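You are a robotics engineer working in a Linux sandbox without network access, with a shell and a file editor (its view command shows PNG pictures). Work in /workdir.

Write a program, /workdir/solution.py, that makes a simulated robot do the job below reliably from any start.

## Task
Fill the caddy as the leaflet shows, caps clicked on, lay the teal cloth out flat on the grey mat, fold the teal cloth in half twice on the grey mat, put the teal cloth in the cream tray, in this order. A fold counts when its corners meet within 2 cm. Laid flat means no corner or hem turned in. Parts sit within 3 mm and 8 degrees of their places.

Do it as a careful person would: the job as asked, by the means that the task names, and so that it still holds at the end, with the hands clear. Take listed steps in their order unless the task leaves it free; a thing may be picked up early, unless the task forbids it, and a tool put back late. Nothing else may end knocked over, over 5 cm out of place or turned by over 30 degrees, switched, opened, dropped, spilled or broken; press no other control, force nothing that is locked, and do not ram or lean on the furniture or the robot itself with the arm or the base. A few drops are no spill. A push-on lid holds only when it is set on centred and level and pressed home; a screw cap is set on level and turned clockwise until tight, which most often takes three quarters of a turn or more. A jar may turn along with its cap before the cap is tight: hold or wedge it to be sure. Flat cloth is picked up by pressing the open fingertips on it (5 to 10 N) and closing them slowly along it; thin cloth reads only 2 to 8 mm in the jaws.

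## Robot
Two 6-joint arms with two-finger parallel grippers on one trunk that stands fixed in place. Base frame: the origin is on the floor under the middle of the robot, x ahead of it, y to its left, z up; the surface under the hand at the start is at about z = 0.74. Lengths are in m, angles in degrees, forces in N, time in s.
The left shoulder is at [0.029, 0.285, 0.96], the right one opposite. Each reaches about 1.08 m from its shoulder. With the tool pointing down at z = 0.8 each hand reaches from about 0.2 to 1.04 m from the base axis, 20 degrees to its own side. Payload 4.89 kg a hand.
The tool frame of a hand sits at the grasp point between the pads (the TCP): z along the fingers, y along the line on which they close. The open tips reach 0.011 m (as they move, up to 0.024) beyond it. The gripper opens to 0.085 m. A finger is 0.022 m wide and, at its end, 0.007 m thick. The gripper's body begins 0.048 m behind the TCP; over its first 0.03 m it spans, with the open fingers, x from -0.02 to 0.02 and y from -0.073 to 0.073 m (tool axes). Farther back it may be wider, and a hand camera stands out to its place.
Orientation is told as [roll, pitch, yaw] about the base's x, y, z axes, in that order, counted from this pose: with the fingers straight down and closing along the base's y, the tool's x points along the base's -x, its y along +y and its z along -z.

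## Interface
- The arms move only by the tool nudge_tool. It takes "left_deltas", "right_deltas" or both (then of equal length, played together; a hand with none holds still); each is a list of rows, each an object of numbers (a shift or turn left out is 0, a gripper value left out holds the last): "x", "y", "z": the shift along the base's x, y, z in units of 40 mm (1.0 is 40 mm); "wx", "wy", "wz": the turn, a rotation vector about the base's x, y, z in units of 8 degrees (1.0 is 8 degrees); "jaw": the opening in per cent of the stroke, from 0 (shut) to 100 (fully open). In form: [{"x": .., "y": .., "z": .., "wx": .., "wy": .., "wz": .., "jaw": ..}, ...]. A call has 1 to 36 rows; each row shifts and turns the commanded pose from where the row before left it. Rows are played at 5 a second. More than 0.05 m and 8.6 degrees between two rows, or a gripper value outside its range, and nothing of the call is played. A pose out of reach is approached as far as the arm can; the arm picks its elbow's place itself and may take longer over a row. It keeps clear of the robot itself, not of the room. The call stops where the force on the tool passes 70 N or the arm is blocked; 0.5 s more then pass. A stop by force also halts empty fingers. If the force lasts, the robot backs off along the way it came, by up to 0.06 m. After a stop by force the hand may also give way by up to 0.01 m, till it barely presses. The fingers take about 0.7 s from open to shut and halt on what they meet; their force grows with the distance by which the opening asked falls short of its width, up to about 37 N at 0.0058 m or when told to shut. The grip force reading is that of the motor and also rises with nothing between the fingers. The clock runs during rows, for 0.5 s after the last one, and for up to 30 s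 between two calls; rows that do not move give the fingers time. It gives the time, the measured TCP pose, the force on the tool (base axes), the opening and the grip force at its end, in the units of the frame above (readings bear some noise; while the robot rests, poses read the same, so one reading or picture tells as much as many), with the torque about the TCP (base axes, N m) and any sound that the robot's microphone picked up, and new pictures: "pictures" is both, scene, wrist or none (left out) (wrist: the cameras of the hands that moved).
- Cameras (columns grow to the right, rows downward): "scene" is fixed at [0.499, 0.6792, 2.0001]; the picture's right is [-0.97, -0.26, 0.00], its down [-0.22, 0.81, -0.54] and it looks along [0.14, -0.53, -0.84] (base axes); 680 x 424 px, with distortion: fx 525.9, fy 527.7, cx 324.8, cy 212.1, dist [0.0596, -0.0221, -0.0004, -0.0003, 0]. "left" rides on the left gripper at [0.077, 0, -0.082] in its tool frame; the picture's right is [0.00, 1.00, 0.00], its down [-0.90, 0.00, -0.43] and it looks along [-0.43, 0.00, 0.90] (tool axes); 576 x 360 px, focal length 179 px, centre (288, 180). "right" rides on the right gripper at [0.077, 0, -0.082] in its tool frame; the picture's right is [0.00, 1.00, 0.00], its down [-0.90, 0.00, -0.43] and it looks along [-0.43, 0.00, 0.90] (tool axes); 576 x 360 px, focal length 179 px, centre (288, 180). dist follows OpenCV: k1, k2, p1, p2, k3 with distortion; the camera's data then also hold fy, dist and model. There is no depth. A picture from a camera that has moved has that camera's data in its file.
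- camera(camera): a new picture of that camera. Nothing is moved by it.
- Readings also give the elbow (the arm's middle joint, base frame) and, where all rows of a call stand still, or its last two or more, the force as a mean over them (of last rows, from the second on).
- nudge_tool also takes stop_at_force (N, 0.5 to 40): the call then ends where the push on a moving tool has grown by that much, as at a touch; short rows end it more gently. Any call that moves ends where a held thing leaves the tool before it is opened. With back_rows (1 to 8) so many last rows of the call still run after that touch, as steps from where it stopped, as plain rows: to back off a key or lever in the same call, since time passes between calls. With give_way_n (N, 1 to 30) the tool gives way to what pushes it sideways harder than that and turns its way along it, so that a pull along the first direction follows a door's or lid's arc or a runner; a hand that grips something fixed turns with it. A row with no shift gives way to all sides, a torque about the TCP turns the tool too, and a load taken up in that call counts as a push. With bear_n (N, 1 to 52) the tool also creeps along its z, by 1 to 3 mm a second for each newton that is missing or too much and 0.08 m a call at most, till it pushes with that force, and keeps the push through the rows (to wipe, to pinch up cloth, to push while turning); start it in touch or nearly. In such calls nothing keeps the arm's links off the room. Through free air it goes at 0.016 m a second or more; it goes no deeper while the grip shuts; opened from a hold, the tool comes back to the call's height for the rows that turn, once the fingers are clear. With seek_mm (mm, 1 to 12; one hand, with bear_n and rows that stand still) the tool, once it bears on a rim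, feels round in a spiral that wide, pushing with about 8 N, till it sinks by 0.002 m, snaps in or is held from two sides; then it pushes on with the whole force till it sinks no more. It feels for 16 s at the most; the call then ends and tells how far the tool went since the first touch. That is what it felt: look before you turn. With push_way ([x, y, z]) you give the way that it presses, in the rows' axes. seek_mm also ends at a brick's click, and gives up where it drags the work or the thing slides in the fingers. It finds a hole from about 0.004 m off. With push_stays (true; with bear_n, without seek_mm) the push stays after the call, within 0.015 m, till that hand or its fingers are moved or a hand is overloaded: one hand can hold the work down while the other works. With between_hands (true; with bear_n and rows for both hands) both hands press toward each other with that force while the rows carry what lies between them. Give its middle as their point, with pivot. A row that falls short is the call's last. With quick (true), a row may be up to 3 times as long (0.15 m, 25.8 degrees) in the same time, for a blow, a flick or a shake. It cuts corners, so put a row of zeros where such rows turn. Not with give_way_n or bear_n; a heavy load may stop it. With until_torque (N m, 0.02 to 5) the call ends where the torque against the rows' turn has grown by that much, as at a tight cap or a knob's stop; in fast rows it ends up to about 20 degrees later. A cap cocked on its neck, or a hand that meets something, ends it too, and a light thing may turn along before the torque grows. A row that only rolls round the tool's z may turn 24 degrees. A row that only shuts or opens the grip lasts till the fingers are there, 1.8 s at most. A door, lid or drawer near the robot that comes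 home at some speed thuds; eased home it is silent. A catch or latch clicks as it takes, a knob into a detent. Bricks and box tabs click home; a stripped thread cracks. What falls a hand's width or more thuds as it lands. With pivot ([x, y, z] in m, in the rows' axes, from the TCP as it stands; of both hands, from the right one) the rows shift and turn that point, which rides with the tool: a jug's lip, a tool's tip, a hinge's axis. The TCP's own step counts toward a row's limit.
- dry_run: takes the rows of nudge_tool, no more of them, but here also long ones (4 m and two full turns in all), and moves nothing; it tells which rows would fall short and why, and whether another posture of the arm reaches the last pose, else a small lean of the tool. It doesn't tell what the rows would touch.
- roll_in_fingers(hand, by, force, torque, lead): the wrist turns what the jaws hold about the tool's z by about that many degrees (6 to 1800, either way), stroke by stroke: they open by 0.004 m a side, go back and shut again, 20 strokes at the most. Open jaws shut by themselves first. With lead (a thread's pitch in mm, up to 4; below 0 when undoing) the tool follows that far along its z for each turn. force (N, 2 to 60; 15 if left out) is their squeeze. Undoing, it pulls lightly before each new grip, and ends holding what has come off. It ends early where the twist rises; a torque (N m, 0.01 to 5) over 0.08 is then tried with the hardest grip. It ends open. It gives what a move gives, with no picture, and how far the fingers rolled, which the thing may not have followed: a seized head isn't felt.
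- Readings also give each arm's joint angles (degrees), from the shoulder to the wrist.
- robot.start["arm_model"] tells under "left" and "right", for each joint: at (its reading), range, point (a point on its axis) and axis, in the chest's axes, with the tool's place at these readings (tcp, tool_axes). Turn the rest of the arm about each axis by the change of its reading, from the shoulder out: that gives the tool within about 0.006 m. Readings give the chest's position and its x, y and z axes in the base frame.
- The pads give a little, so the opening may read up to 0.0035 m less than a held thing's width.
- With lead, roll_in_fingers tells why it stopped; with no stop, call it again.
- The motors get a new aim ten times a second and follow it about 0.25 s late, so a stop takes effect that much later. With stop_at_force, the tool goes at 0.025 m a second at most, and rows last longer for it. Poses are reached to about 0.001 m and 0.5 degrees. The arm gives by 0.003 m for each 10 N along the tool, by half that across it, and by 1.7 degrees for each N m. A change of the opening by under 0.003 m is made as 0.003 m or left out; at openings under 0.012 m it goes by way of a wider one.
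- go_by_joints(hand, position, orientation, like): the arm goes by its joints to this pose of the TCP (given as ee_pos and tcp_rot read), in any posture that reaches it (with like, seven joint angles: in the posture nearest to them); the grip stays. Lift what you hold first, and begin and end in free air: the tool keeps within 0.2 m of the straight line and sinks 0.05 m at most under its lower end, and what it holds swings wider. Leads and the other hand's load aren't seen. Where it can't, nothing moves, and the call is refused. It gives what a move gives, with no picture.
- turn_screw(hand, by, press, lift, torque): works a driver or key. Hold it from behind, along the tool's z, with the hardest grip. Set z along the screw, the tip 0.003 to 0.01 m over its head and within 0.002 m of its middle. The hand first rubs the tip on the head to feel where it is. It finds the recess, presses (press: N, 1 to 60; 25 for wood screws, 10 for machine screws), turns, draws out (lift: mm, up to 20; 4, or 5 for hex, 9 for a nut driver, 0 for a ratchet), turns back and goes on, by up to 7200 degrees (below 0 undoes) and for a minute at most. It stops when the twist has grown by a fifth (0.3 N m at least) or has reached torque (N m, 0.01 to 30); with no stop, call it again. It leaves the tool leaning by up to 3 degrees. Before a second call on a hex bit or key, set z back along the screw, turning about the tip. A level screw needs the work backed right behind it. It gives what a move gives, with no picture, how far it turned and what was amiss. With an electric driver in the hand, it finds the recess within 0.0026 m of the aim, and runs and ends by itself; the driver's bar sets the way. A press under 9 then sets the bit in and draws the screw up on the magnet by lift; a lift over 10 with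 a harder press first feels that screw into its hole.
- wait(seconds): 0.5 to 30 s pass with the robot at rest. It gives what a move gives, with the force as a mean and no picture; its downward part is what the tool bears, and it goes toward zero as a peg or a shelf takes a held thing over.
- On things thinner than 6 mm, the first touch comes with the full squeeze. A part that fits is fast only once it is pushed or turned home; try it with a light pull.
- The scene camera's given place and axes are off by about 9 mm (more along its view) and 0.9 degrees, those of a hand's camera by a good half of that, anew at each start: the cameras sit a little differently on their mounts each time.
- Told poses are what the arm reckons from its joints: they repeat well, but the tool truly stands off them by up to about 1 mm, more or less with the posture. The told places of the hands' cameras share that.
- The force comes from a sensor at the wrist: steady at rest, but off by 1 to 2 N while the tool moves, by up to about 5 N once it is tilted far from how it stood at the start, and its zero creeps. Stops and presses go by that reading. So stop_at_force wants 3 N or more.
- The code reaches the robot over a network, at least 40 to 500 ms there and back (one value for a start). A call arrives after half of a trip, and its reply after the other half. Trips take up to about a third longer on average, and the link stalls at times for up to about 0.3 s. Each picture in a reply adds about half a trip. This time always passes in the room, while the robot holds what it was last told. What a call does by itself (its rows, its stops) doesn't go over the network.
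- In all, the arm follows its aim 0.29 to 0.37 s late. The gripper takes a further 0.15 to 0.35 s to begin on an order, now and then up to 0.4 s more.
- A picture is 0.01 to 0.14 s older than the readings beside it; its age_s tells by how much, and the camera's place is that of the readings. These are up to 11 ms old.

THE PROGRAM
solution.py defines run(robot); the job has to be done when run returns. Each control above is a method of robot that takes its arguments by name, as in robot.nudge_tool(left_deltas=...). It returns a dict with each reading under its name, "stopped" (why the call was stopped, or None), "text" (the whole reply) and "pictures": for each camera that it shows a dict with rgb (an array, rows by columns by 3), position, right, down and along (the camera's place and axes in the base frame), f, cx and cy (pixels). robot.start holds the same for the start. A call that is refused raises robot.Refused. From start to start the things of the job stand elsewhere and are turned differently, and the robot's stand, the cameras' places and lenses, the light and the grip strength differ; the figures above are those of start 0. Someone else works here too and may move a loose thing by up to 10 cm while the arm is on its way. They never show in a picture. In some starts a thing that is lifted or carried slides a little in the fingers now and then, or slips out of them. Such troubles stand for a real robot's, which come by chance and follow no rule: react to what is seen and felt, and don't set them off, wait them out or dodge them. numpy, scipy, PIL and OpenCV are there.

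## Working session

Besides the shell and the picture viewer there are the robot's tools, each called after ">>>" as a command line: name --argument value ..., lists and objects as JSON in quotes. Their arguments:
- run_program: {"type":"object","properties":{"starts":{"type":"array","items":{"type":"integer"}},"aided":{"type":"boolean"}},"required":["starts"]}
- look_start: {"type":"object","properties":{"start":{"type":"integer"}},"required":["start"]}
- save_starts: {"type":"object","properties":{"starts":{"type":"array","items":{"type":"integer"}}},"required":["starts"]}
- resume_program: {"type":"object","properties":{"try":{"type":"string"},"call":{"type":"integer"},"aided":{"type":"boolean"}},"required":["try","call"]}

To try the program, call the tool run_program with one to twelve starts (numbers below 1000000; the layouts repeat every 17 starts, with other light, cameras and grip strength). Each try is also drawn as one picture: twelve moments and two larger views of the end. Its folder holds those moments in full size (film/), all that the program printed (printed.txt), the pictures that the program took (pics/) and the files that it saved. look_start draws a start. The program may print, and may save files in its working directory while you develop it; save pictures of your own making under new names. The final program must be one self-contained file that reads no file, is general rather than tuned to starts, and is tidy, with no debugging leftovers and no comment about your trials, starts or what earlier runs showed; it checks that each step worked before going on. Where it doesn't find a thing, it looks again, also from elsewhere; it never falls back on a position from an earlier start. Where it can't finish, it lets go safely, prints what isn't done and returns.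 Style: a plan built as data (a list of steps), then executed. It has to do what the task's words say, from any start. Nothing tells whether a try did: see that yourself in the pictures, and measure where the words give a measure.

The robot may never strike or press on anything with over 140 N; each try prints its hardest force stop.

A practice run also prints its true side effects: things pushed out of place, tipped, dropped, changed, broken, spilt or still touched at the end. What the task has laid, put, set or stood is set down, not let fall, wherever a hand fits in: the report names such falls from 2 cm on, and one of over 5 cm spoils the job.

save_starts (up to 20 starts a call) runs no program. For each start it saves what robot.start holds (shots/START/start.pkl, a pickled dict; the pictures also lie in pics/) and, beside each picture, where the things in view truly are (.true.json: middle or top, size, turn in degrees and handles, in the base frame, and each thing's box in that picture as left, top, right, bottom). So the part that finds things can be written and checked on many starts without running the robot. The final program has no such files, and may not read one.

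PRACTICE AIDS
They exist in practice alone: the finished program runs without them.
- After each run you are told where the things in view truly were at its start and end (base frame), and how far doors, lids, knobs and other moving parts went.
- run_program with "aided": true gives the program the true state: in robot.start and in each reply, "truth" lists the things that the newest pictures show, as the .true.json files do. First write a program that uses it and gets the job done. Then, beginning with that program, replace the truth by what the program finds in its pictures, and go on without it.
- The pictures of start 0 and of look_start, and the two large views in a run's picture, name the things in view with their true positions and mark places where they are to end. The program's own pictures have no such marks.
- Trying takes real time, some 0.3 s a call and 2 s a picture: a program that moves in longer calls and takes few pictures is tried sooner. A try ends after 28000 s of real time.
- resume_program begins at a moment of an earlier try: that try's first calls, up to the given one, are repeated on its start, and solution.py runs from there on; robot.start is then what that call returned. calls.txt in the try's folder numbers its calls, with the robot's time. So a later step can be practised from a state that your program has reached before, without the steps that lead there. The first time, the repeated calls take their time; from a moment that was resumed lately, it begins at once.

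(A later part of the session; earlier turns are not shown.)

>>> run_program --starts '[140,141,143,144,145,149,150,152,153,154,155,156]'

```text
start 140: the program ran to its end; ended at 1251 s after 664 calls; force stops 0; side effects: none; picture: runs/075_start140/film.png
truly, at the start (base frame, m): screen spray bottle middle [0.605, -0.544, 0.782], turned -16.0 degrees; alcohol bottle middle [0.644, -0.381, 0.777], turned 86.0 degrees; lens polish bottle middle [0.634, -0.454, 0.773], turned 63.0 degrees; swab tube middle [0.633, -0.329, 0.767], turned 48.0 degrees; air blower middle [0.554, -0.341, 0.781], turned 177.0 degrees; lens brush middle [0.701, -0.357, 0.775], turned -13.0 degrees; cleaning putty pot middle [0.705, -0.259, 0.761], turned 42.0 degrees; blue bottle cap middle [0.798, -0.481, 0.75], turned -111.0 degrees; red bottle cap middle [0.539, -0.264, 0.75], turned -1.0 degrees; green bottle cap middle [0.638, -0.216, 0.75], turned 46.0 degrees; teal cloth middle [0.581, 0.278, 0.766], its own corners [[0.528, 0.359, 0.77], [0.591, 0.319, 0.741], [0.659, 0.253, 0.744], [0.553, 0.341, 0.765]], 18% lying open; grey mat top [0.733, 0.015, 0.742], turned -90.0 degrees; cream tray top [0.863, 0.361, 0.744], turned -89.0 degrees; cleaning caddy middle [0.816, -0.325, 0.75], turned -90.0 degrees; cream tray middle [0.863, 0.361, 0.751], turned -89.0 degrees
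truly, at the end (base frame, m): screen spray bottle middle [0.842, -0.267, 0.786], turned -16.0 degrees; alcohol bottle middle [0.841, -0.327, 0.781], turned 18.0 degrees; lens polish bottle middle [0.842, -0.387, 0.777], turned 34.0 degrees; swab tube middle [0.786, -0.246, 0.772], turned 48.0 degrees; air blower middle [0.785, -0.3, 0.786], turned -171.0 degrees; lens brush middle [0.785, -0.354, 0.779], turned -12.0 degrees; cleaning putty pot middle [0.785, -0.406, 0.766], turned 43.0 degrees; blue bottle cap middle [0.842, -0.267, 0.827], turned -118.0 degrees; red bottle cap middle [0.841, -0.327, 0.817], turned 37.0 degrees; green bottle cap middle [0.842, -0.387, 0.809], turned 46.0 degrees; teal cloth middle [0.87, 0.365, 0.748], its own corners [[0.794, 0.298, 0.745], [0.796, 0.298, 0.747], [0.8, 0.299, 0.749], [0.8, 0.308, 0.745]], 25% lying open; grey mat top [0.733, 0.015, 0.742], turned -90.0 degrees; cream tray top [0.863, 0.361, 0.744], turned -89.0 degrees; cleaning caddy middle [0.814, -0.328, 0.75], turned -90.0 degrees; cream tray middle [0.863, 0.361, 0.751], turned -89.0 degrees
Done: find the mat and the table.
Done: find the caddy.
Done: put the lens polish bottle in the caddy.
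Done: put the alcohol bottle in the caddy.
Done: put the screen spray bottle in the caddy.
Done: click the green cap on.
Done: click the red cap on.
Done: click the blue cap on.
Done: put the putty pot in the caddy.
Done: put the air blower in the caddy.
Done: put the swab tube in the caddy.
Done: put the lens brush in the caddy.
Done: check the caddy.
Done: lay the cloth out flat on the mat.
Done: fold the cloth in half.
Done: fold the cloth in half again.
Done: put the cloth in the tray.
Starting the cloth over: the corners of the folded cloth don't meet well.
Done: lay the cloth out flat on the mat.
Done: fold the cloth in half.
Done: fold the cloth in half again.
Done: put the cloth in the tray.
Done: check the cloth in the tray.
Done: check that the caddy is still filled.
real 3429

start 141: the program ran to its end; ended at 1767 s after 941 calls; force stops 0; side effects: none; picture: runs/075_start141/film.png
truly, at the start (base frame, m): screen spray bottle middle [0.743, -0.333, 0.782], turned 13.0 degrees; alcohol bottle middle [0.811, -0.322, 0.777], turned 167.0 degrees; lens polish bottle middle [0.717, -0.506, 0.773], turned -28.0 degrees; swab tube middle [0.867, -0.52, 0.767], turned 122.0 degrees; air blower middle [0.781, -0.56, 0.781], turned 139.0 degrees; lens brush middle [0.755, -0.389, 0.775], turned -7.0 degrees; cleaning putty pot middle [0.656, -0.282, 0.761], turned -2.0 degrees; blue bottle cap middle [0.652, -0.392, 0.75], turned -123.0 degrees; red bottle cap middle [0.647, -0.466, 0.75], turned -33.0 degrees; green bottle cap middle [0.824, -0.263, 0.75], turned -74.0 degrees; teal cloth middle [0.689, 0.223, 0.764], its own corners [[0.62, 0.293, 0.744], [0.69, 0.248, 0.741], [0.764, 0.205, 0.741], [0.67, 0.3, 0.76]], 19%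 lying open; grey mat top [0.833, -0.035, 0.742], turned -90.0 degrees; cream tray top [1.012, 0.296, 0.744], turned -83.0 degrees; cleaning caddy middle [0.916, -0.375, 0.75], turned -90.0 degrees
truly, at the end (base frame, m): screen spray bottle middle [0.944, -0.314, 0.786], turned 43.0 degrees; alcohol bottle middle [0.944, -0.374, 0.781], turned 166.0 degrees; lens polish bottle middle [0.945, -0.435, 0.777], turned -28.0 degrees; swab tube middle [0.888, -0.293, 0.772], turned 107.0 degrees; air blower middle [0.887, -0.347, 0.786], turned 139.0 degrees; lens brush middle [0.887, -0.401, 0.779], turned -7.0 degrees; cleaning putty pot middle [0.887, -0.453, 0.766], turned -2.0 degrees; blue bottle cap middle [0.944, -0.314, 0.827], turned -123.0 degrees; red bottle cap middle [0.944, -0.374, 0.817], turned -33.0 degrees; green bottle cap middle [0.945, -0.435, 0.809], turned -75.0 degrees; teal cloth middle [1.005, 0.281, 0.75], its own corners [[0.924, 0.232, 0.753], [0.96, 0.23, 0.745], [0.928, 0.216, 0.749], [0.926, 0.217, 0.749]], 27% lying open; grey mat top [0.833, -0.035, 0.742], turned -90.0 degrees; cream tray top [1.012, 0.296, 0.744], turned -83.0 degrees; cleaning caddy middle [0.916, -0.375, 0.75], turned -90.0 degrees; cream tray middle [1.012, 0.296, 0.751], turned -83.0 degrees
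Done: find the mat and the table.
Done: find the caddy.
Done: put the lens polish bottle in the caddy.
Done: put the alcohol bottle in the caddy.
Done: put the screen spray bottle in the caddy.
Done: click the green cap on.
Done: click the red cap on.
Done: click the blue cap on.
Done: put the putty pot in the caddy.
Done: put the air blower in the caddy.
Done: put the swab tube in the caddy.
Done: put the lens brush in the caddy.
Done: check the caddy.
Done: lay the cloth out flat on the mat.
Done: fold the cloth in half.
Starting the cloth over: the two layers can't be pinched up together.
Done: lay the cloth out flat on the mat.
Done: fold the cloth in half.
Done: fold the cloth in half again.
Done: put the cloth in the tray.
Done: check the cloth in the tray.
Done: check that the caddy is still filled.
real 6200

start 143: the program ran to its end; ended at 838 s after 510 calls; force stops 0; side effects: none; picture: runs/075_start143/film.png
truly, at the start (base frame, m): screen spray bottle middle [0.615, -0.355, 0.782], turned -11.0 degrees; alcohol bottle middle [0.666, -0.18, 0.777], turned 173.0 degrees; lens polish bottle middle [0.626, -0.241, 0.773], turned 179.0 degrees; swab tube middle [0.533, -0.264, 0.767], turned -130.0 degrees; air blower middle [0.706, -0.242, 0.781], turned 11.0 degrees; lens brush middle [0.672, -0.407, 0.775], turned -35.0 degrees; cleaning putty pot middle [0.598, -0.175, 0.761], turned -55.0 degrees; blue bottle cap middle [0.645, -0.292, 0.75], turned -116.0 degrees; red bottle cap middle [0.551, -0.386, 0.75], turned -134.0 degrees; green bottle cap middle [0.707, -0.36, 0.75], turned 160.0 degrees; teal cloth middle [0.618, 0.364, 0.759], its own corners [[0.577, 0.454, 0.775], [0.615, 0.402, 0.741], [0.693, 0.324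, 0.741], [0.624, 0.435, 0.76]], 24% lying open; grey mat top [0.733, 0.065, 0.742], turned -90.0 degrees; cream tray top [0.875, 0.391, 0.744], turned -86.0 degrees; cleaning caddy middle [0.816, -0.275, 0.75], turned -90.0 degrees; cream tray middle [0.875, 0.391, 0.751], turned -86.0 degrees
truly, at the end (base frame, m): screen spray bottle middle [0.843, -0.214, 0.786], turned -11.0 degrees; alcohol bottle middle [0.842, -0.275, 0.781], turned 174.0 degrees; lens polish bottle middle [0.843, -0.334, 0.777], turned 171.0 degrees; swab tube middle [0.787, -0.193, 0.772], turned -130.0 degrees; air blower middle [0.787, -0.247, 0.786], turned 13.0 degrees; lens brush middle [0.787, -0.301, 0.779], turned -35.0 degrees; cleaning putty pot middle [0.787, -0.353, 0.766], turned -55.0 degrees; blue bottle cap middle [0.843, -0.214, 0.827], turned -115.0 degrees; red bottle cap middle [0.842, -0.275, 0.817], turned -134.0 degrees; green bottle cap middle [0.843, -0.334, 0.809], turned 137.0 degrees; teal cloth middle [0.874, 0.39, 0.748], its own corners [[0.795, 0.33, 0.762], [0.802, 0.333, 0.745], [0.801, 0.328, 0.746], [0.792, 0.328, 0.748]], 27% lying open; grey mat top [0.733, 0.065, 0.742], turned -90.0 degrees; cream tray top [0.875, 0.391, 0.744], turned -86.0 degrees; cleaning caddy middle [0.816, -0.275, 0.75], turned -90.0 degrees; cream tray middle [0.875, 0.391, 0.751], turned -86.0 degrees
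Done: find the mat and the table.
Done: find the caddy.
Done: put the lens polish bottle in the caddy.
Done: put the alcohol bottle in the caddy.
Done: put the screen spray bottle in the caddy.
Done: click the green cap on.
Done: click the red cap on.
Done: click the blue cap on.
Done: put the putty pot in the caddy.
Done: put the air blower in the caddy.
Done: put the swab tube in the caddy.
Done: put the lens brush in the caddy.
Done: check the caddy.
Done: lay the cloth out flat on the mat.
Done: fold the cloth in half.
Done: fold the cloth in half again.
Done: put the cloth in the tray.
Done: check the cloth in the tray.
Done: check that the caddy is still filled.
real 2303

start 144: the program ran to its end; ended at 1669 s after 867 calls; force stops 0; side effects: none; picture: runs/075_start144/film.png
truly, at the start (base frame, m): screen spray bottle middle [0.785, -0.343, 0.782], turned -62.0 degrees; alcohol bottle middle [0.856, -0.514, 0.777], turned 78.0 degrees; lens polish bottle middle [0.646, -0.267, 0.773], turned -85.0 degrees; swab tube middle [0.712, -0.507, 0.767], turned 25.0 degrees; air blower middle [0.697, -0.333, 0.781], turned 85.0 degrees; lens brush middle [0.766, -0.425, 0.775], turned 35.0 degrees; cleaning putty pot middle [0.773, -0.256, 0.761], turned 165.0 degrees; blue bottle cap middle [0.628, -0.136, 0.75], turned -42.0 degrees; red bottle cap middle [0.638, -0.411, 0.75], turned -86.0 degrees; green bottle cap middle [0.777, -0.557, 0.75], turned 3.0 degrees; teal cloth middle [0.698, 0.256, 0.763], its own corners [[0.655, 0.339, 0.751], [0.707, 0.288, 0.741], [0.795, 0.211, 0.746], [0.652, 0.33, 0.761]], 21% lying open; grey mat top [0.833, 0.015, 0.742], turned -90.0 degrees; cream tray top [0.995, 0.37, 0.744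], turned -91.0 degrees
truly, at the end (base frame, m): screen spray bottle middle [0.944, -0.266, 0.786], turned -62.0 degrees; alcohol bottle middle [0.944, -0.325, 0.781], turned 77.0 degrees; lens polish bottle middle [0.944, -0.386, 0.777], turned -85.0 degrees; swab tube middle [0.888, -0.244, 0.772], turned 25.0 degrees; air blower middle [0.887, -0.299, 0.786], turned 84.0 degrees; lens brush middle [0.886, -0.352, 0.779], turned 35.0 degrees; cleaning putty pot middle [0.888, -0.404, 0.766], turned 165.0 degrees; blue bottle cap middle [0.944, -0.266, 0.827], turned -43.0 degrees; red bottle cap middle [0.944, -0.325, 0.817], turned -84.0 degrees; green bottle cap middle [0.944, -0.386, 0.809], turned 5.0 degrees; teal cloth middle [0.991, 0.368, 0.749], its own corners [[0.906, 0.31, 0.756], [0.91, 0.312, 0.745], [0.916, 0.324, 0.745], [0.919, 0.314, 0.762]], 26% lying open; grey mat top [0.833, 0.015, 0.742], turned -90.0 degrees; cream tray top [0.995, 0.37, 0.744], turned -91.0 degrees; cleaning caddy middle [0.916, -0.325, 0.75], turned -90.0 degrees; cream tray middle [0.995, 0.37, 0.751], turned -91.0 degrees
Done: find the mat and the table.
Done: find the caddy.
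Done: put the lens polish bottle in the caddy.
Done: put the alcohol bottle in the caddy.
Done: put the screen spray bottle in the caddy.
Done: click the green cap on.
Done: click the red cap on.
Done: click the blue cap on.
Done: put the putty pot in the caddy.
Done: put the air blower in the caddy.
Done: put the swab tube in the caddy.
Done: put the lens brush in the caddy.
Done: check the caddy.
Done: lay the cloth out flat on the mat.
Done: fold the cloth in half.
Done: fold the cloth in half again.
Done: put the cloth in the tray.
Starting the cloth over: the corners of the folded cloth don't meet well.
Done: lay the cloth out flat on the mat.
Done: fold the cloth in half.
Done: fold the cloth in half again.
Done: put the cloth in the tray.
Done: check the cloth in the tray.
Done: check that the caddy is still filled.
real 5259

start 145: the program ran to its end; ended at 1022 s after 526 calls; force stops 0; side effects: none; picture: runs/075_start145/film.png
truly, at the start (base frame, m): screen spray bottle middle [0.751, -0.272, 0.782], turned -121.0 degrees; alcohol bottle middle [0.712, -0.367, 0.777], turned 155.0 degrees; lens polish bottle middle [0.605, -0.204, 0.773], turned 103.0 degrees; swab tube middle [0.634, -0.461, 0.767], turned 117.0 degrees; air blower middle [0.828, -0.5, 0.781], turned 37.0 degrees; lens brush middle [0.622, -0.34, 0.775], turned 50.0 degrees; cleaning putty pot middle [0.659, -0.265, 0.761], turned -142.0 degrees; blue bottle cap middle [0.733, -0.207, 0.75], turned 71.0 degrees; red bottle cap middle [0.677, -0.196, 0.75], turned -13.0 degrees; green bottle cap middle [0.776, -0.369, 0.75], turned -93.0 degrees; teal cloth middle [0.647, 0.339, 0.765], its own corners [[0.576, 0.415, 0.757], [0.645, 0.382, 0.741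], [0.709, 0.347, 0.741], [0.615, 0.407, 0.779]], 17% lying open; grey mat top [0.783, 0.065, 0.742], turned -90.0 degrees; cream tray top [0.999, 0.407, 0.744], turned -116.0 degrees
truly, at the end (base frame, m): screen spray bottle middle [0.893, -0.215, 0.786], turned -121.0 degrees; alcohol bottle middle [0.894, -0.276, 0.781], turned 162.0 degrees; lens polish bottle middle [0.894, -0.335, 0.777], turned 104.0 degrees; swab tube middle [0.838, -0.195, 0.772], turned 117.0 degrees; air blower middle [0.837, -0.249, 0.786], turned 38.0 degrees; lens brush middle [0.837, -0.302, 0.779], turned 50.0 degrees; cleaning putty pot middle [0.837, -0.354, 0.766], turned -150.0 degrees; blue bottle cap middle [0.893, -0.215, 0.827], turned 72.0 degrees; red bottle cap middle [0.894, -0.276, 0.817], turned -44.0 degrees; green bottle cap middle [0.894, -0.335, 0.809], turned -93.0 degrees; teal cloth middle [1.006, 0.402, 0.749], its own corners [[0.918, 0.38, 0.745], [0.914, 0.368, 0.757], [0.915, 0.367, 0.763], [0.913, 0.381, 0.762]], 27% lying open; grey mat top [0.783, 0.065, 0.742], turned -90.0 degrees; cream tray top [0.999, 0.407, 0.744], turned -116.0 degrees; cleaning caddy middle [0.866, -0.275, 0.75], turned -90.0 degrees
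Done: find the mat and the table.
Done: find the caddy.
Done: put the lens polish bottle in the caddy.
Done: put the alcohol bottle in the caddy.
Done: put the screen spray bottle in the caddy.
Done: click the green cap on.
Done: click the red cap on.
Done: click the blue cap on.
Done: put the putty pot in the caddy.
Done: put the air blower in the caddy.
Done: put the swab tube in the caddy.
Done: put the lens brush in the caddy.
Done: check the caddy.
Done: lay the cloth out flat on the mat.
Done: fold the cloth in half.
Done: fold the cloth in half again.
Done: put the cloth in the tray.
Done: check the cloth in the tray.
Done: check that the caddy is still filled.
real 3041

start 149: the program ran to its end; ended at 1579 s after 904 calls; force stops 0; side effects: none; picture: runs/075_start149/film.png
truly, at the start (base frame, m): screen spray bottle middle [0.668, -0.242, 0.782], turned 90.0 degrees; alcohol bottle middle [0.757, -0.372, 0.777], turned -80.0 degrees; lens polish bottle middle [0.649, -0.372, 0.773], turned 21.0 degrees; swab tube middle [0.741, -0.273, 0.767], turned 17.0 degrees; air blower middle [0.659, -0.438, 0.781], turned 119.0 degrees; lens brush middle [0.601, -0.247, 0.775], turned -73.0 degrees; cleaning putty pot middle [0.728, -0.201, 0.761], turned 1.0 degrees; blue bottle cap middle [0.745, -0.474, 0.75], turned -136.0 degrees; red bottle cap middle [0.67, -0.522, 0.75], turned 97.0 degrees; green bottle cap middle [0.631, -0.297, 0.75], turned 46.0 degrees; teal cloth middle [0.683, 0.37, 0.763], its own corners [[0.605, 0.44, 0.754], [0.67, 0.414, 0.741], [0.772, 0.302, 0.741], [0.664, 0.441, 0.759]], 16% lying open; grey mat top [0.783, 0.015, 0.742], turned -90.0 degrees; cream tray top [0.915, 0.338, 0.744],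 turned -91.0 degrees; cleaning caddy middle [0.866, -0.325, 0.75], turned -90.0 degrees; cream tray middle [0.915, 0.338, 0.751], turned -91.0 degrees
truly, at the end (base frame, m): screen spray bottle middle [0.89, -0.262, 0.786], turned 89.0 degrees; alcohol bottle middle [0.891, -0.322, 0.781], turned -80.0 degrees; lens polish bottle middle [0.892, -0.382, 0.777], turned 67.0 degrees; swab tube middle [0.835, -0.242, 0.772], turned 17.0 degrees; air blower middle [0.835, -0.296, 0.786], turned 120.0 degrees; lens brush middle [0.834, -0.35, 0.779], turned -72.0 degrees; cleaning putty pot middle [0.835, -0.402, 0.766], turned -42.0 degrees; blue bottle cap middle [0.89, -0.262, 0.827], turned -136.0 degrees; red bottle cap middle [0.891, -0.322, 0.817], turned 129.0 degrees; green bottle cap middle [0.892, -0.382, 0.809], turned 70.0 degrees; teal cloth middle [0.917, 0.341, 0.75], its own corners [[0.852, 0.287, 0.745], [0.844, 0.292, 0.762], [0.833, 0.283, 0.748], [0.839, 0.283, 0.745]], 26% lying open; grey mat top [0.783, 0.015, 0.742], turned -90.0 degrees; cream tray top [0.915, 0.338, 0.744], turned -91.0 degrees; cleaning caddy middle [0.864, -0.323, 0.75], turned -90.0 degrees; cream tray middle [0.915, 0.338, 0.751], turned -91.0 degrees
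Done: find the mat and the table.
Done: find the caddy.
Done: put the lens polish bottle in the caddy.
Done: put the alcohol bottle in the caddy.
Done: put the screen spray bottle in the caddy.
Done: click the green cap on.
Done: click the red cap on.
Done: click the blue cap on.
Done: put the putty pot in the caddy.
Done: put the air blower in the caddy.
Done: put the swab tube in the caddy.
Done: put the lens brush in the caddy.
Done: check the caddy.
Done: lay the cloth out flat on the mat.
Done: fold the cloth in half.
Done: fold the cloth in half again.
Done: put the cloth in the tray.
Done: check the cloth in the tray.
Done: check that the caddy is still filled.
real 5228

start 150: the program ran to its end; ended at 1186 s after 654 calls; force stops 0; side effects: none; picture: runs/075_start150/film.png
truly, at the start (base frame, m): screen spray bottle middle [0.678, -0.398, 0.782], turned -91.0 degrees; alcohol bottle middle [0.641, -0.214, 0.777], turned 58.0 degrees; lens polish bottle middle [0.582, -0.369, 0.773], turned 125.0 degrees; swab tube middle [0.714, -0.17, 0.767], turned 81.0 degrees; air blower middle [0.655, -0.486, 0.781], turned -39.0 degrees; lens brush middle [0.665, -0.164, 0.775], turned 32.0 degrees; cleaning putty pot middle [0.524, -0.178, 0.761], turned -19.0 degrees; blue bottle cap middle [0.711, -0.317, 0.75], turned 133.0 degrees; red bottle cap middle [0.551, -0.25, 0.75], turned -120.0 degrees; green bottle cap middle [0.581, -0.182, 0.75], turned 171.0 degrees; teal cloth middle [0.605, 0.377, 0.768], its own corners [[0.522, 0.433, 0.754], [0.607, 0.398, 0.741], [0.68, 0.398, 0.741], [0.551, 0.402, 0.77]], 18% lying open; grey mat top [0.733, 0.065, 0.742], turned -90.0 degrees; cleaning caddy middle [0.816, -0.275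, 0.75], turned -90.0 degrees; cream tray middle [0.879, 0.39, 0.751], turned -88.0 degrees; leaflet middle [1.071, -0.177, 0.873], turned -93.0 degrees
truly, at the end (base frame, m): screen spray bottle middle [0.843, -0.215, 0.786], turned -91.0 degrees; alcohol bottle middle [0.844, -0.274, 0.781], turned 43.0 degrees; lens polish bottle middle [0.844, -0.335, 0.777], turned 125.0 degrees; swab tube middle [0.786, -0.194, 0.772], turned 81.0 degrees; air blower middle [0.787, -0.248, 0.786], turned -39.0 degrees; lens brush middle [0.787, -0.302, 0.779], turned 32.0 degrees; cleaning putty pot middle [0.787, -0.355, 0.766], turned -29.0 degrees; blue bottle cap middle [0.843, -0.215, 0.827], turned 134.0 degrees; red bottle cap middle [0.844, -0.274, 0.817], turned -99.0 degrees; green bottle cap middle [0.844, -0.335, 0.809], turned 169.0 degrees; teal cloth middle [0.882, 0.379, 0.748], its own corners [[0.808, 0.309, 0.746], [0.805, 0.325, 0.753], [0.805, 0.326, 0.745], [0.81, 0.309, 0.745]], 27% lying open; grey mat top [0.733, 0.065, 0.742], turned -90.0 degrees; cream tray top [0.879, 0.39, 0.744], turned -88.0 degrees; cleaning caddy middle [0.816, -0.275, 0.75], turned -90.0 degrees; cream tray middle [0.879, 0.39, 0.751], turned -88.0 degrees
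Done: find the mat and the table.
Done: find the caddy.
Done: put the lens polish bottle in the caddy.
Done: put the alcohol bottle in the caddy.
Done: put the screen spray bottle in the caddy.
Done: click the green cap on.
Done: click the red cap on.
Done: click the blue cap on.
Done: put the putty pot in the caddy.
Done: put the air blower in the caddy.
Done: put the swab tube in the caddy.
Done: put the lens brush in the caddy.
Done: check the caddy.
Done: lay the cloth out flat on the mat.
Done: fold the cloth in half.
Starting the cloth over: the two layers can't be pinched up together.
Done: lay the cloth out flat on the mat.
Done: fold the cloth in half.
Done: fold the cloth in half again.
Done: put the cloth in the tray.
Done: check the cloth in the tray.
Done: check that the caddy is still filled.
real 3390

start 152: the program ran to its end; ended at 2030 s after 1166 calls; force stops 0; side effects: none; picture: runs/075_start152/film.png
truly, at the start (base frame, m): screen spray bottle middle [0.4, -0.202, 0.782], turned 111.0 degrees; alcohol bottle middle [0.39, -0.541, 0.777], turned 146.0 degrees; lens polish bottle middle [0.33, -0.411, 0.773], turned -72.0 degrees; swab tube middle [0.537, -0.507, 0.767], turned 158.0 degrees; air blower middle [0.447, -0.273, 0.781], turned 55.0 degrees; lens brush middle [0.607, -0.514, 0.775], turned -146.0 degrees; cleaning putty pot middle [0.455, -0.347, 0.761], turned -37.0 degrees; blue bottle cap middle [0.315, -0.317, 0.75], turned 83.0 degrees; red bottle cap middle [0.287, -0.209, 0.75], turned -22.0 degrees; green bottle cap middle [0.336, -0.254, 0.75], turned -61.0 degrees; teal cloth middle [0.345, 0.334, 0.761], its own corners [[0.3, 0.419, 0.748], [0.362, 0.371, 0.741], [0.435, 0.283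, 0.745], [0.291, 0.373, 0.749]], 20% lying open; grey mat top [0.483, 0.015, 0.742], turned -90.0 degrees; cream tray top [0.646, 0.337, 0.744], turned -107.0 degrees; cream tray middle [0.646, 0.337, 0.751], turned -107.0 degrees; cleaning caddy middle [0.566, -0.325, 0.75], turned -90.0 degrees; leaflet middle [0.808, -0.093, 0.873], turned -87.0 degrees
truly, at the end (base frame, m): screen spray bottle middle [0.59, -0.265, 0.786], turned 110.0 degrees; alcohol bottle middle [0.592, -0.325, 0.781], turned 148.0 degrees; lens polish bottle middle [0.592, -0.385, 0.777], turned -72.0 degrees; swab tube middle [0.534, -0.244, 0.772], turned 162.0 degrees; air blower middle [0.535, -0.299, 0.786], turned 55.0 degrees; lens brush middle [0.535, -0.352, 0.779], turned -145.0 degrees; cleaning putty pot middle [0.535, -0.405, 0.766], turned 0.0 degrees; blue bottle cap middle [0.59, -0.265, 0.827], turned 81.0 degrees; red bottle cap middle [0.592, -0.325, 0.817], turned -18.0 degrees; green bottle cap middle [0.592, -0.385, 0.809], turned -61.0 degrees; teal cloth middle [0.439, 0.065, 0.761], its own corners [[0.402, 0.138, 0.767], [0.457, -0.034, 0.743], [0.489, 0.033, 0.743], [0.416, 0.165, 0.743]], 23% lying open; grey mat top [0.483, 0.015, 0.742], turned -90.0 degrees; cream tray top [0.646, 0.337, 0.744], turned -107.0 degrees; cleaning caddy middle [0.564, -0.325, 0.75], turned -89.0 degrees; cream tray middle [0.646, 0.337, 0.751], turned -107.0 degrees
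Done: find the mat and the table.
Done: find the caddy.
Done: put the lens polish bottle in the caddy.
Done: put the alcohol bottle in the caddy.
Done: put the screen spray bottle in the caddy.
Done: click the green cap on.
Done: click the red cap on.
Done: click the blue cap on.
Done: put the putty pot in the caddy.
Done: put the air blower in the caddy.
Done: put the swab tube in the caddy.
Done: put the lens brush in the caddy.
Done: check the caddy.
Done: lay the cloth out flat on the mat.
Starting the cloth over: the cloth slipped from the fingers.
Done: lay the cloth out flat on the mat.
Stopped: the cloth slipped from the fingers. Not done: fold the cloth in half; fold the cloth in half again; put the cloth in the tray; check the cloth in the tray; check that the caddy is still filled.
real 7524

start 153: the program ran to its end; ended at 974 s after 514 calls; force stops 0; side effects: none; picture: runs/075_start153/film.png
truly, at the start (base frame, m): screen spray bottle middle [0.654, -0.381, 0.782], turned 124.0 degrees; alcohol bottle middle [0.73, -0.501, 0.777], turned -164.0 degrees; lens polish bottle middle [0.801, -0.609, 0.773], turned 133.0 degrees; swab tube middle [0.616, -0.477, 0.767], turned 176.0 degrees; air blower middle [0.594, -0.42, 0.781], turned 178.0 degrees; lens brush middle [0.623, -0.571, 0.775], turned 166.0 degrees; cleaning putty pot middle [0.713, -0.299, 0.761], turned -2.0 degrees; blue bottle cap middle [0.676, -0.571, 0.75], turned -111.0 degrees; red bottle cap middle [0.653, -0.274, 0.75], turned -124.0 degrees; green bottle cap middle [0.721, -0.375, 0.75], turned 146.0 degrees; teal cloth middle [0.644, 0.278, 0.756], its own corners [[0.587, 0.367, 0.769], [0.637, 0.315, 0.741], [0.737, 0.243, 0.741],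 [0.649, 0.371, 0.741]], 27% lying open; grey mat top [0.783, -0.035, 0.742], turned -90.0 degrees; cream tray top [0.931, 0.306, 0.744], turned -95.0 degrees
truly, at the end (base frame, m): screen spray bottle middle [0.892, -0.315, 0.786], turned 124.0 degrees; alcohol bottle middle [0.892, -0.375, 0.781], turned -164.0 degrees; lens polish bottle middle [0.891, -0.435, 0.777], turned 133.0 degrees; swab tube middle [0.837, -0.294, 0.772], turned 175.0 degrees; air blower middle [0.835, -0.348, 0.786], turned 179.0 degrees; lens brush middle [0.835, -0.401, 0.779], turned 168.0 degrees; cleaning putty pot middle [0.835, -0.453, 0.766], turned -2.0 degrees; blue bottle cap middle [0.892, -0.315, 0.827], turned -111.0 degrees; red bottle cap middle [0.892, -0.375, 0.817], turned -125.0 degrees; green bottle cap middle [0.891, -0.435, 0.809], turned -176.0 degrees; teal cloth middle [0.943, 0.312, 0.749], its own corners [[0.866, 0.251, 0.746], [0.863, 0.249, 0.747], [0.862, 0.255, 0.75], [0.87, 0.263, 0.745]], 26% lying open; grey mat top [0.783, -0.035, 0.742], turned -90.0 degrees; cream tray top [0.931, 0.306, 0.744], turned -95.0 degrees; cleaning caddy middle [0.864, -0.374, 0.75], turned -90.0 degrees; cream tray middle [0.931, 0.306, 0.751], turned -95.0 degrees
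Done: find the mat and the table.
Done: find the caddy.
Done: put the lens polish bottle in the caddy.
Done: put the alcohol bottle in the caddy.
Done: put the screen spray bottle in the caddy.
Done: click the green cap on.
Done: click the red cap on.
Done: click the blue cap on.
Done: put the putty pot in the caddy.
Done: put the air blower in the caddy.
Done: put the swab tube in the caddy.
Done: put the lens brush in the caddy.
Done: check the caddy.
Done: lay the cloth out flat on the mat.
Done: fold the cloth in half.
Done: fold the cloth in half again.
Done: put the cloth in the tray.
Done: check the cloth in the tray.
Done: check that the caddy is still filled.
real 2691

start 154: the program ran to its end; ended at 1567 s after 776 calls; force stops 0; side effects: none; picture: runs/075_start154/film.png
truly, at the start (base frame, m): screen spray bottle middle [0.72, -0.309, 0.782], turned -141.0 degrees; alcohol bottle middle [0.753, -0.386, 0.777], turned 63.0 degrees; lens polish bottle middle [0.852, -0.617, 0.773], turned -88.0 degrees; swab tube middle [0.757, -0.55, 0.767], turned -73.0 degrees; air blower middle [0.771, -0.476, 0.781], turned 168.0 degrees; lens brush middle [0.827, -0.538, 0.775], turned 104.0 degrees; cleaning putty pot middle [0.82, -0.338, 0.761], turned -85.0 degrees; blue bottle cap middle [0.784, -0.614, 0.75], turned -25.0 degrees; red bottle cap middle [0.69, -0.569, 0.75], turned -149.0 degrees; green bottle cap middle [0.668, -0.312, 0.75], turned 175.0 degrees; teal cloth middle [0.767, 0.227, 0.765], its own corners [[0.713, 0.309, 0.766], [0.773, 0.249, 0.741], [0.869, 0.161, 0.745], [0.732, 0.287, 0.782]], 20% lying open; grey mat top [0.883, -0.085, 0.742], turned -90.0 degrees; cream tray top [1.049, 0.277,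 0.744], turned -102.0 degrees
truly, at the end (base frame, m): screen spray bottle middle [0.991, -0.367, 0.786], turned -137.0 degrees; alcohol bottle middle [0.992, -0.428, 0.781], turned 87.0 degrees; lens polish bottle middle [0.993, -0.488, 0.777], turned -89.0 degrees; swab tube middle [0.935, -0.348, 0.772], turned -73.0 degrees; air blower middle [0.935, -0.402, 0.786], turned 169.0 degrees; lens brush middle [0.935, -0.455, 0.779], turned 105.0 degrees; cleaning putty pot middle [0.936, -0.509, 0.766], turned -84.0 degrees; blue bottle cap middle [0.991, -0.367, 0.827], turned 6.0 degrees; red bottle cap middle [0.992, -0.428, 0.817], turned -148.0 degrees; green bottle cap middle [0.993, -0.488, 0.809], turned 174.0 degrees; teal cloth middle [1.039, 0.275, 0.749], its own corners [[0.952, 0.257, 0.745], [0.948, 0.248, 0.759], [0.944, 0.25, 0.761], [0.945, 0.248, 0.745]], 26% lying open; grey mat top [0.883, -0.085, 0.742], turned -90.0 degrees; cream tray top [1.049, 0.277, 0.744], turned -102.0 degrees; cleaning caddy middle [0.965, -0.428, 0.75], turned -89.0 degrees; cream tray middle [1.049, 0.277, 0.751], turned -102.0 degrees
Done: find the mat and the table.
Done: find the caddy.
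Done: put the lens polish bottle in the caddy.
Done: put the alcohol bottle in the caddy.
Done: put the screen spray bottle in the caddy.
Done: click the green cap on.
Done: click the red cap on.
Done: click the blue cap on.
Done: put the putty pot in the caddy.
Done: put the air blower in the caddy.
Done: put the swab tube in the caddy.
Done: put the lens brush in the caddy.
Done: check the caddy.
Done: lay the cloth out flat on the mat.
Done: fold the cloth in half.
Starting the cloth over: the second fold is askew.
Done: lay the cloth out flat on the mat.
Done: fold the cloth in half.
Done: fold the cloth in half again.
Done: put the cloth in the tray.
Done: check the cloth in the tray.
Done: check that the caddy is still filled.
real 5069

start 155: the program ran to its end; ended at 1295 s after 695 calls; force stops 0; side effects: none; picture: runs/075_start155/film.png
truly, at the start (base frame, m): screen spray bottle middle [0.646, -0.407, 0.782], turned -18.0 degrees; alcohol bottle middle [0.717, -0.392, 0.777], turned 152.0 degrees; lens polish bottle middle [0.716, -0.291, 0.773], turned -61.0 degrees; swab tube middle [0.741, -0.19, 0.767], turned 85.0 degrees; air blower middle [0.65, -0.312, 0.781], turned 30.0 degrees; lens brush middle [0.824, -0.183, 0.775], turned -124.0 degrees; cleaning putty pot middle [0.663, -0.191, 0.761], turned 73.0 degrees; blue bottle cap middle [0.903, -0.496, 0.75], turned -165.0 degrees; red bottle cap middle [0.752, -0.46, 0.75], turned 34.0 degrees; green bottle cap middle [0.803, -0.252, 0.75], turned -170.0 degrees; teal cloth middle [0.736, 0.403, 0.758], its own corners [[0.654, 0.459, 0.766], [0.722, 0.438, 0.741], [0.812, 0.332, 0.742], [0.713, 0.489, 0.744]], 23% lying open; grey mat top [0.833, 0.065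, 0.742], turned -90.0 degrees; cream tray top [0.995, 0.4, 0.744], turned -98.0 degrees; cleaning caddy middle [0.916, -0.275, 0.75], turned -90.0 degrees
truly, at the end (base frame, m): screen spray bottle middle [0.944, -0.215, 0.786], turned -19.0 degrees; alcohol bottle middle [0.944, -0.275, 0.781], turned 153.0 degrees; lens polish bottle middle [0.944, -0.336, 0.777], turned -60.0 degrees; swab tube middle [0.888, -0.194, 0.772], turned 83.0 degrees; air blower middle [0.887, -0.249, 0.786], turned 30.0 degrees; lens brush middle [0.887, -0.302, 0.779], turned -124.0 degrees; cleaning putty pot middle [0.887, -0.354, 0.766], turned 73.0 degrees; blue bottle cap middle [0.944, -0.215, 0.827], turned -165.0 degrees; red bottle cap middle [0.944, -0.275, 0.817], turned 37.0 degrees; green bottle cap middle [0.944, -0.336, 0.809], turned 167.0 degrees; teal cloth middle [0.991, 0.403, 0.748], its own corners [[0.909, 0.357, 0.763], [0.912, 0.356, 0.745], [0.912, 0.35, 0.745], [0.903, 0.351, 0.749]], 27% lying open; grey mat top [0.833, 0.065, 0.742], turned -90.0 degrees; cream tray top [0.995, 0.4, 0.744], turned -98.0 degrees; cleaning caddy middle [0.916, -0.275, 0.75], turned -90.0 degrees; cream tray middle [0.995, 0.4, 0.751], turned -98.0 degrees
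Done: find the mat and the table.
Done: find the caddy.
Done: put the lens polish bottle in the caddy.
Done: put the alcohol bottle in the caddy.
Done: put the screen spray bottle in the caddy.
Done: click the green cap on.
Done: click the red cap on.
Done: click the blue cap on.
Done: put the putty pot in the caddy.
Done: put the air blower in the caddy.
Done: put the swab tube in the caddy.
Done: put the lens brush in the caddy.
Done: check the caddy.
Done: lay the cloth out flat on the mat.
Done: fold the cloth in half.
Done: fold the cloth in half again.
Done: put the cloth in the tray.
Done: check the cloth in the tray.
Done: check that the caddy is still filled.
real 3802

start 156: the program ran to its end; ended at 901 s after 507 calls; force stops 0; side effects: none; picture: runs/075_start156/film.png
truly, at the start (base frame, m): screen spray bottle middle [0.772, -0.375, 0.782], turned 143.0 degrees; alcohol bottle middle [0.735, -0.279, 0.777], turned 78.0 degrees; lens polish bottle middle [0.691, -0.362, 0.773], turned 37.0 degrees; swab tube middle [0.892, -0.569, 0.767], turned -48.0 degrees; air blower middle [0.727, -0.447, 0.781], turned -86.0 degrees; lens brush middle [0.683, -0.307, 0.775], turned -26.0 degrees; cleaning putty pot middle [0.629, -0.23, 0.761], turned 98.0 degrees; blue bottle cap middle [0.744, -0.525, 0.75], turned -5.0 degrees; red bottle cap middle [0.817, -0.449, 0.75], turned 125.0 degrees; green bottle cap middle [0.637, -0.335, 0.75], turned -133.0 degrees; teal cloth middle [0.73, 0.28, 0.765], its own corners [[0.668, 0.359, 0.746], [0.735, 0.299, 0.741], [0.822, 0.249, 0.742], [0.703, 0.342, 0.765]], 18% lying open; grey mat top [0.833, -0.035, 0.742], turned -90.0 degrees; cream tray top [1.031, 0.293, 0.744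], turned -89.0 degrees
truly, at the end (base frame, m): screen spray bottle middle [0.941, -0.312, 0.786], turned 135.0 degrees; alcohol bottle middle [0.941, -0.372, 0.781], turned 79.0 degrees; lens polish bottle middle [0.942, -0.432, 0.777], turned 83.0 degrees; swab tube middle [0.885, -0.291, 0.772], turned -45.0 degrees; air blower middle [0.884, -0.345, 0.786], turned -85.0 degrees; lens brush middle [0.884, -0.399, 0.779], turned -26.0 degrees; cleaning putty pot middle [0.885, -0.452, 0.766], turned 100.0 degrees; blue bottle cap middle [0.941, -0.312, 0.827], turned 33.0 degrees; red bottle cap middle [0.941, -0.372, 0.817], turned 126.0 degrees; green bottle cap middle [0.942, -0.432, 0.809], turned -137.0 degrees; teal cloth middle [1.022, 0.277, 0.749], its own corners [[0.935, 0.235, 0.751], [0.935, 0.223, 0.746], [0.936, 0.22, 0.745], [0.946, 0.235, 0.745]], 27% lying open; grey mat top [0.833, -0.035, 0.742], turned -90.0 degrees; cream tray top [1.031, 0.293, 0.744], turned -89.0 degrees; cleaning caddy middle [0.914, -0.372, 0.75], turned -90.0 degrees; cream tray middle [1.031, 0.293, 0.751], turned -89.0 degrees
Done: find the mat and the table.
Done: find the caddy.
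Done: put the lens polish bottle in the caddy.
Done: put the alcohol bottle in the caddy.
Done: put the screen spray bottle in the caddy.
Done: click the green cap on.
Done: click the red cap on.
Done: click the blue cap on.
Done: put the putty pot in the caddy.
Done: put the air blower in the caddy.
Done: put the swab tube in the caddy.
Done: put the lens brush in the caddy.
Done: check the caddy.
Done: lay the cloth out flat on the mat.
Done: fold the cloth in half.
Done: fold the cloth in half again.
Done: put the cloth in the tray.
Done: check the cloth in the tray.
Done: check that the caddy is still filled.
real 2517
```

```bash
cd /workdir; cat > t_sum2.py <<'E'
import re,glob,sys,os,numpy as np
for d in sorted(glob.glob(f'/workdir/runs/{sys.argv[1]}_*')):
    out=[]; pics={}
    for p in glob.glob(d+'/[0-9][0-9][0-9][0-9]_*.png'): pics.setdefault(int(os.path.basename(p)[:4]),[]).append(os.path.basename(p)[5:-4])
    seen=set()
    for l in open(d+'/log.txt'):
        w=l.split()
        if w and w[0].isdigit():
            for p in pics.get(int(w[0]),[]):
                c={'heap':'H','hem':'h','trail':'t','bare':'b','laid':'L'}.get(p)
                if c: out.append(c)
        if not l.startswith('# '): continue
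        k=w[2]
        if k=='DONE':
            if w[3] in('get_bearings','measure_caddy','set_in_socket','put_cap_on','fold_once','put_in_tray'): continue
            out.append(f"[{w[3].split('_')[-1]} #{w[1]} {float(w[4]):.0f}]")
        elif k=='TAUTEN': out.append('T')
        elif k=='curl': out.append(f'{w[3][0]}{float(w[4]):.0f}')
        elif k=='GAP': out.append('G'+w[3]+re.findall(r'\[[^\]]*\]',l)[0])
        elif k=='intray': out.append('@'+re.sub(r'\s+',' ',l.split('at')[-1].strip()))
        elif k in('LOST','END','FAILED','SLIP','UNPINCH','SNAG'): out.append('!'+w[1]+' '+k[:2]+' '+' '.join(w[3:])[:24]+'!')
    print(d.split('start')[1],' '.join(out))
E
python3 t_sum2.py 075; python3 - <<'E'
import numpy as np
C={140:[[0.794,0.298,0.745],[0.796,0.298,0.747],[0.8,0.299,0.749],[0.8,0.308,0.745]],
141:[[0.924,0.232,0.753],[0.96,0.23,0.745],[0.928,0.216,0.749],[0.926,0.217,0.749]],
143:[[0.795,0.33,0.762],[0.802,0.333,0.745],[0.801,0.328,0.746],[0.792,0.328,0.748]],
144:[[0.906,0.31,0.756],[0.91,0.312,0.745],[0.916,0.324,0.745],[0.919,0.314,0.762]],
145:[[0.918,0.38,0.745],[0.914,0.368,0.757],[0.915,0.367,0.763],[0.913,0.381,0.762]],
149:[[0.852,0.287,0.745],[0.844,0.292,0.762],[0.833,0.283,0.748],[0.839,0.283,0.745]],
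150:[[0.808,0.309,0.746],[0.805,0.325,0.753],[0.805,0.326,0.745],[0.81,0.309,0.745]],
153:[[0.866,0.251,0.746],[0.863,0.249,0.747],[0.862,0.255,0.75],[0.87,0.263,0.745]],
154:[[0.952,0.257,0.745],[0.948,0.248,0.759],[0.944,0.25,0.761],[0.945,0.248,0.745]],
155:[[0.909,0.357,0.763],[0.912,0.356,0.745],[0.912,0.35,0.745],[0.903,0.351,0.749]],
156:[[0.935,0.235,0.751],[0.935,0.223,0.746],[0.936,0.22,0.745],[0.946,0.235,0.745]]}
for s,c in C.items():
    c=np.array(c)*1000; d=c[:,None]-c
    print(s,'3D %.1f'%np.linalg.norm(d,axis=-1).max(),'xy %.1f'%np.linalg.norm(d[...,:2],axis=-1).max(),'adjacent3D',[round(np.linalg.norm(c[i]-c[(i+1)%4])) for i in range(4)])
E
```

```text
140 !183 SL [ 0.5894 -0.2954 0.7654]! !234 SN [-0.3777 0.0264 12.9995]! !255 SN [ 0.5654 -0.586 11.799 ]! [caddy #267 449] L H t t L l-2 r-4 T L [flat #382 686] b b G11.0[ 0 11] [again #434 795] @[0.0032 0.0008] -12 G21.4[ 2 21] !464 EN Untidy("the corners of t! L t t L l-0 r-1 [flat #567 1062] b b b G10.1[ 2 10] [again #627 1181] @[0.0072 0.0086] -3 G9.6[ 1 10] [tray #657 1240] [caddy #661 1245]
141 [caddy #237 380] L H t t t t L h l9 r-2 L h l-3 r9 L l3 r-2 T L [flat #484 871] b b b b !539 UN ! b b !566 UN ! !571 EN Lost("the two layers can! L H t t t t t L h l-3 r11 L l3 r-3 T L [flat #852 1596] b b G10.4[10  3] [again #904 1701] @[-0.006 -0.0107] -13 G14.2[14  0] [tray #934 1756] [caddy #938 1761]
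143 [caddy #237 344] L H t L h L h l8 r5 L l4 r1 T L [flat #413 673] b b b G6.9[6 4] [again #473 780] @[0.0011 0.0027] -8 G7.0[2 7] [tray #503 828] [caddy #507 832]
144 !170 SN [-0.2653 -0.0966 12.8 ]! [caddy #237 393] L H t t t t L l5 r-1 T L [flat #391 708] b b G14.5[14  0] [again #443 815] @[ 0.0037 -0.0134] -9 G32.3[27 17] !473 EN Untidy("the corners of t! L t t t t h L h L L h h L L l6 r0 [flat #753 1460] b b b b b G10.1[ 4 10] [again #830 1604] @[-0.0025 0.0003] -10 G9.2[2 9] [tray #860 1658] [caddy #864 1663]
145 [caddy #234 407] L H t t t t L h l3 r6 L l2 r5 T L [flat #437 840] b b G5.0[0 5] [again #489 952] @[0.0147 0.0013] -2 G10.0[10  0] [tray #519 1009] [caddy #523 1015]
149 !216 SN [ 0.3376 -0.1072 16.7005! [caddy #247 374] L H t t t t L h L h l-2 r12 L h l9 r2 L h L h l9 r3 L h h L h L L h L l9 r7 T L h L l8 r6 T L [flat #799 1406] b b b b G8.5[7 6] [again #867 1522] @[0.0064 0.0067] -10 G8.8[8 4] [tray #897 1569] [caddy #901 1573]
150 [caddy #248 392] L H t t L h l10 r-0 L l0 r-0 T L [flat #406 708] b b !444 UN ! b !463 UN ! !468 EN Lost("the two layers can! L H t L l-3 r4 T L [flat #565 1021] b b G5.0[5 0] [again #617 1124] @[ 0.0041 -0.0098] -6 G13.0[13  0] [tray #647 1175] [caddy #651 1180]
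152 !207 SN [ 0.4487 -0.1527 13.3034! [caddy #238 343] L H t t t t L h l13 r2 L h l2 r8 L h l13 r1 L h l11 r-1 L l-7 r-2 T L [flat #569 940] !582 EN Lost('the cloth slipped ! L H t t t t L h l14 r0 L h l14 r0 L h l13 r2 L h l-4 r14 L h L h l-2 r15 L h l13 r-0 L h l14 r-0 h L L h l2 r16 L l6 r4 T L [flat #1146 1988] !1160 EN Lost('the cloth slipped !
153 !238 SN [ 0.4457 -0.0488 13.4061! [caddy #250 432] L H t h L L h l1 r6 L l-3 r-2 T L [flat #425 794] b b G5.0[5 2] [again #477 902] @[0.0134 0.0091] -1 G4.7[2 4] [tray #507 962] [caddy #511 967]
154 !79 SN [-0.3203 0.6455 12.9907]! !212 SN [-0.6225 0.3745 12.6948]! [caddy #245 445] L H t t L l1 r0 [flat #345 663] b b b !402 EN Lost('the second fold is! L H t t t t t L h l11 r1 L l-0 r2 T L [flat #649 1324] b b b b b b G7.5[6 5] [again #735 1491] @[-0.0065 -0.0031] -18 G5.9[6 1] [tray #765 1551] [caddy #773 1561]
155 [caddy #236 378] L H t t t L h l12 r-7 L h l-11 r6 L h L h l10 r-6 L h l-4 r14 L l9 r-8 T L [flat #606 1121] b b G9.9[7 7] [again #658 1225] @[-0.0033 0.0034] -6 G5.4[3 5] [tray #688 1284] [caddy #692 1288]
156 !207 SN [ 0.2439 0.0944 12.6987]! [caddy #238 392] L H t t t L h l10 r-2 L l-3 r-8 T L [flat #417 728] b b G10.3[7 8] [again #470 834] @[-0.0055 -0.0119] -14 G15.5[16  0] [tray #500 888] [caddy #504 893]
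140 3D 11.7 xy 11.7 adjacent3D [3, 5, 10, 12]
141 3D 36.9 xy 36.4 adjacent3D [37, 35, 2, 16]
143 3D 18.6 xy 11.2 adjacent3D [19, 5, 9, 14]
144 3D 20.4 xy 17.2 adjacent3D [12, 13, 20, 15]
145 3D 22.4 xy 14.1 adjacent3D [17, 6, 14, 18]
149 3D 19.9 xy 19.4 adjacent3D [19, 20, 7, 14]
150 3D 18.6 xy 17.7 adjacent3D [18, 8, 18, 2]
153 3D 15.8 xy 15.7 adjacent3D [4, 7, 12, 13]
154 3D 19.2 xy 11.4 adjacent3D [17, 5, 16, 11]
155 3D 19.5 xy 10.3 adjacent3D [18, 6, 10, 16]
156 3D 18.0 xy 18.0 adjacent3D [13, 3, 18, 13]
```

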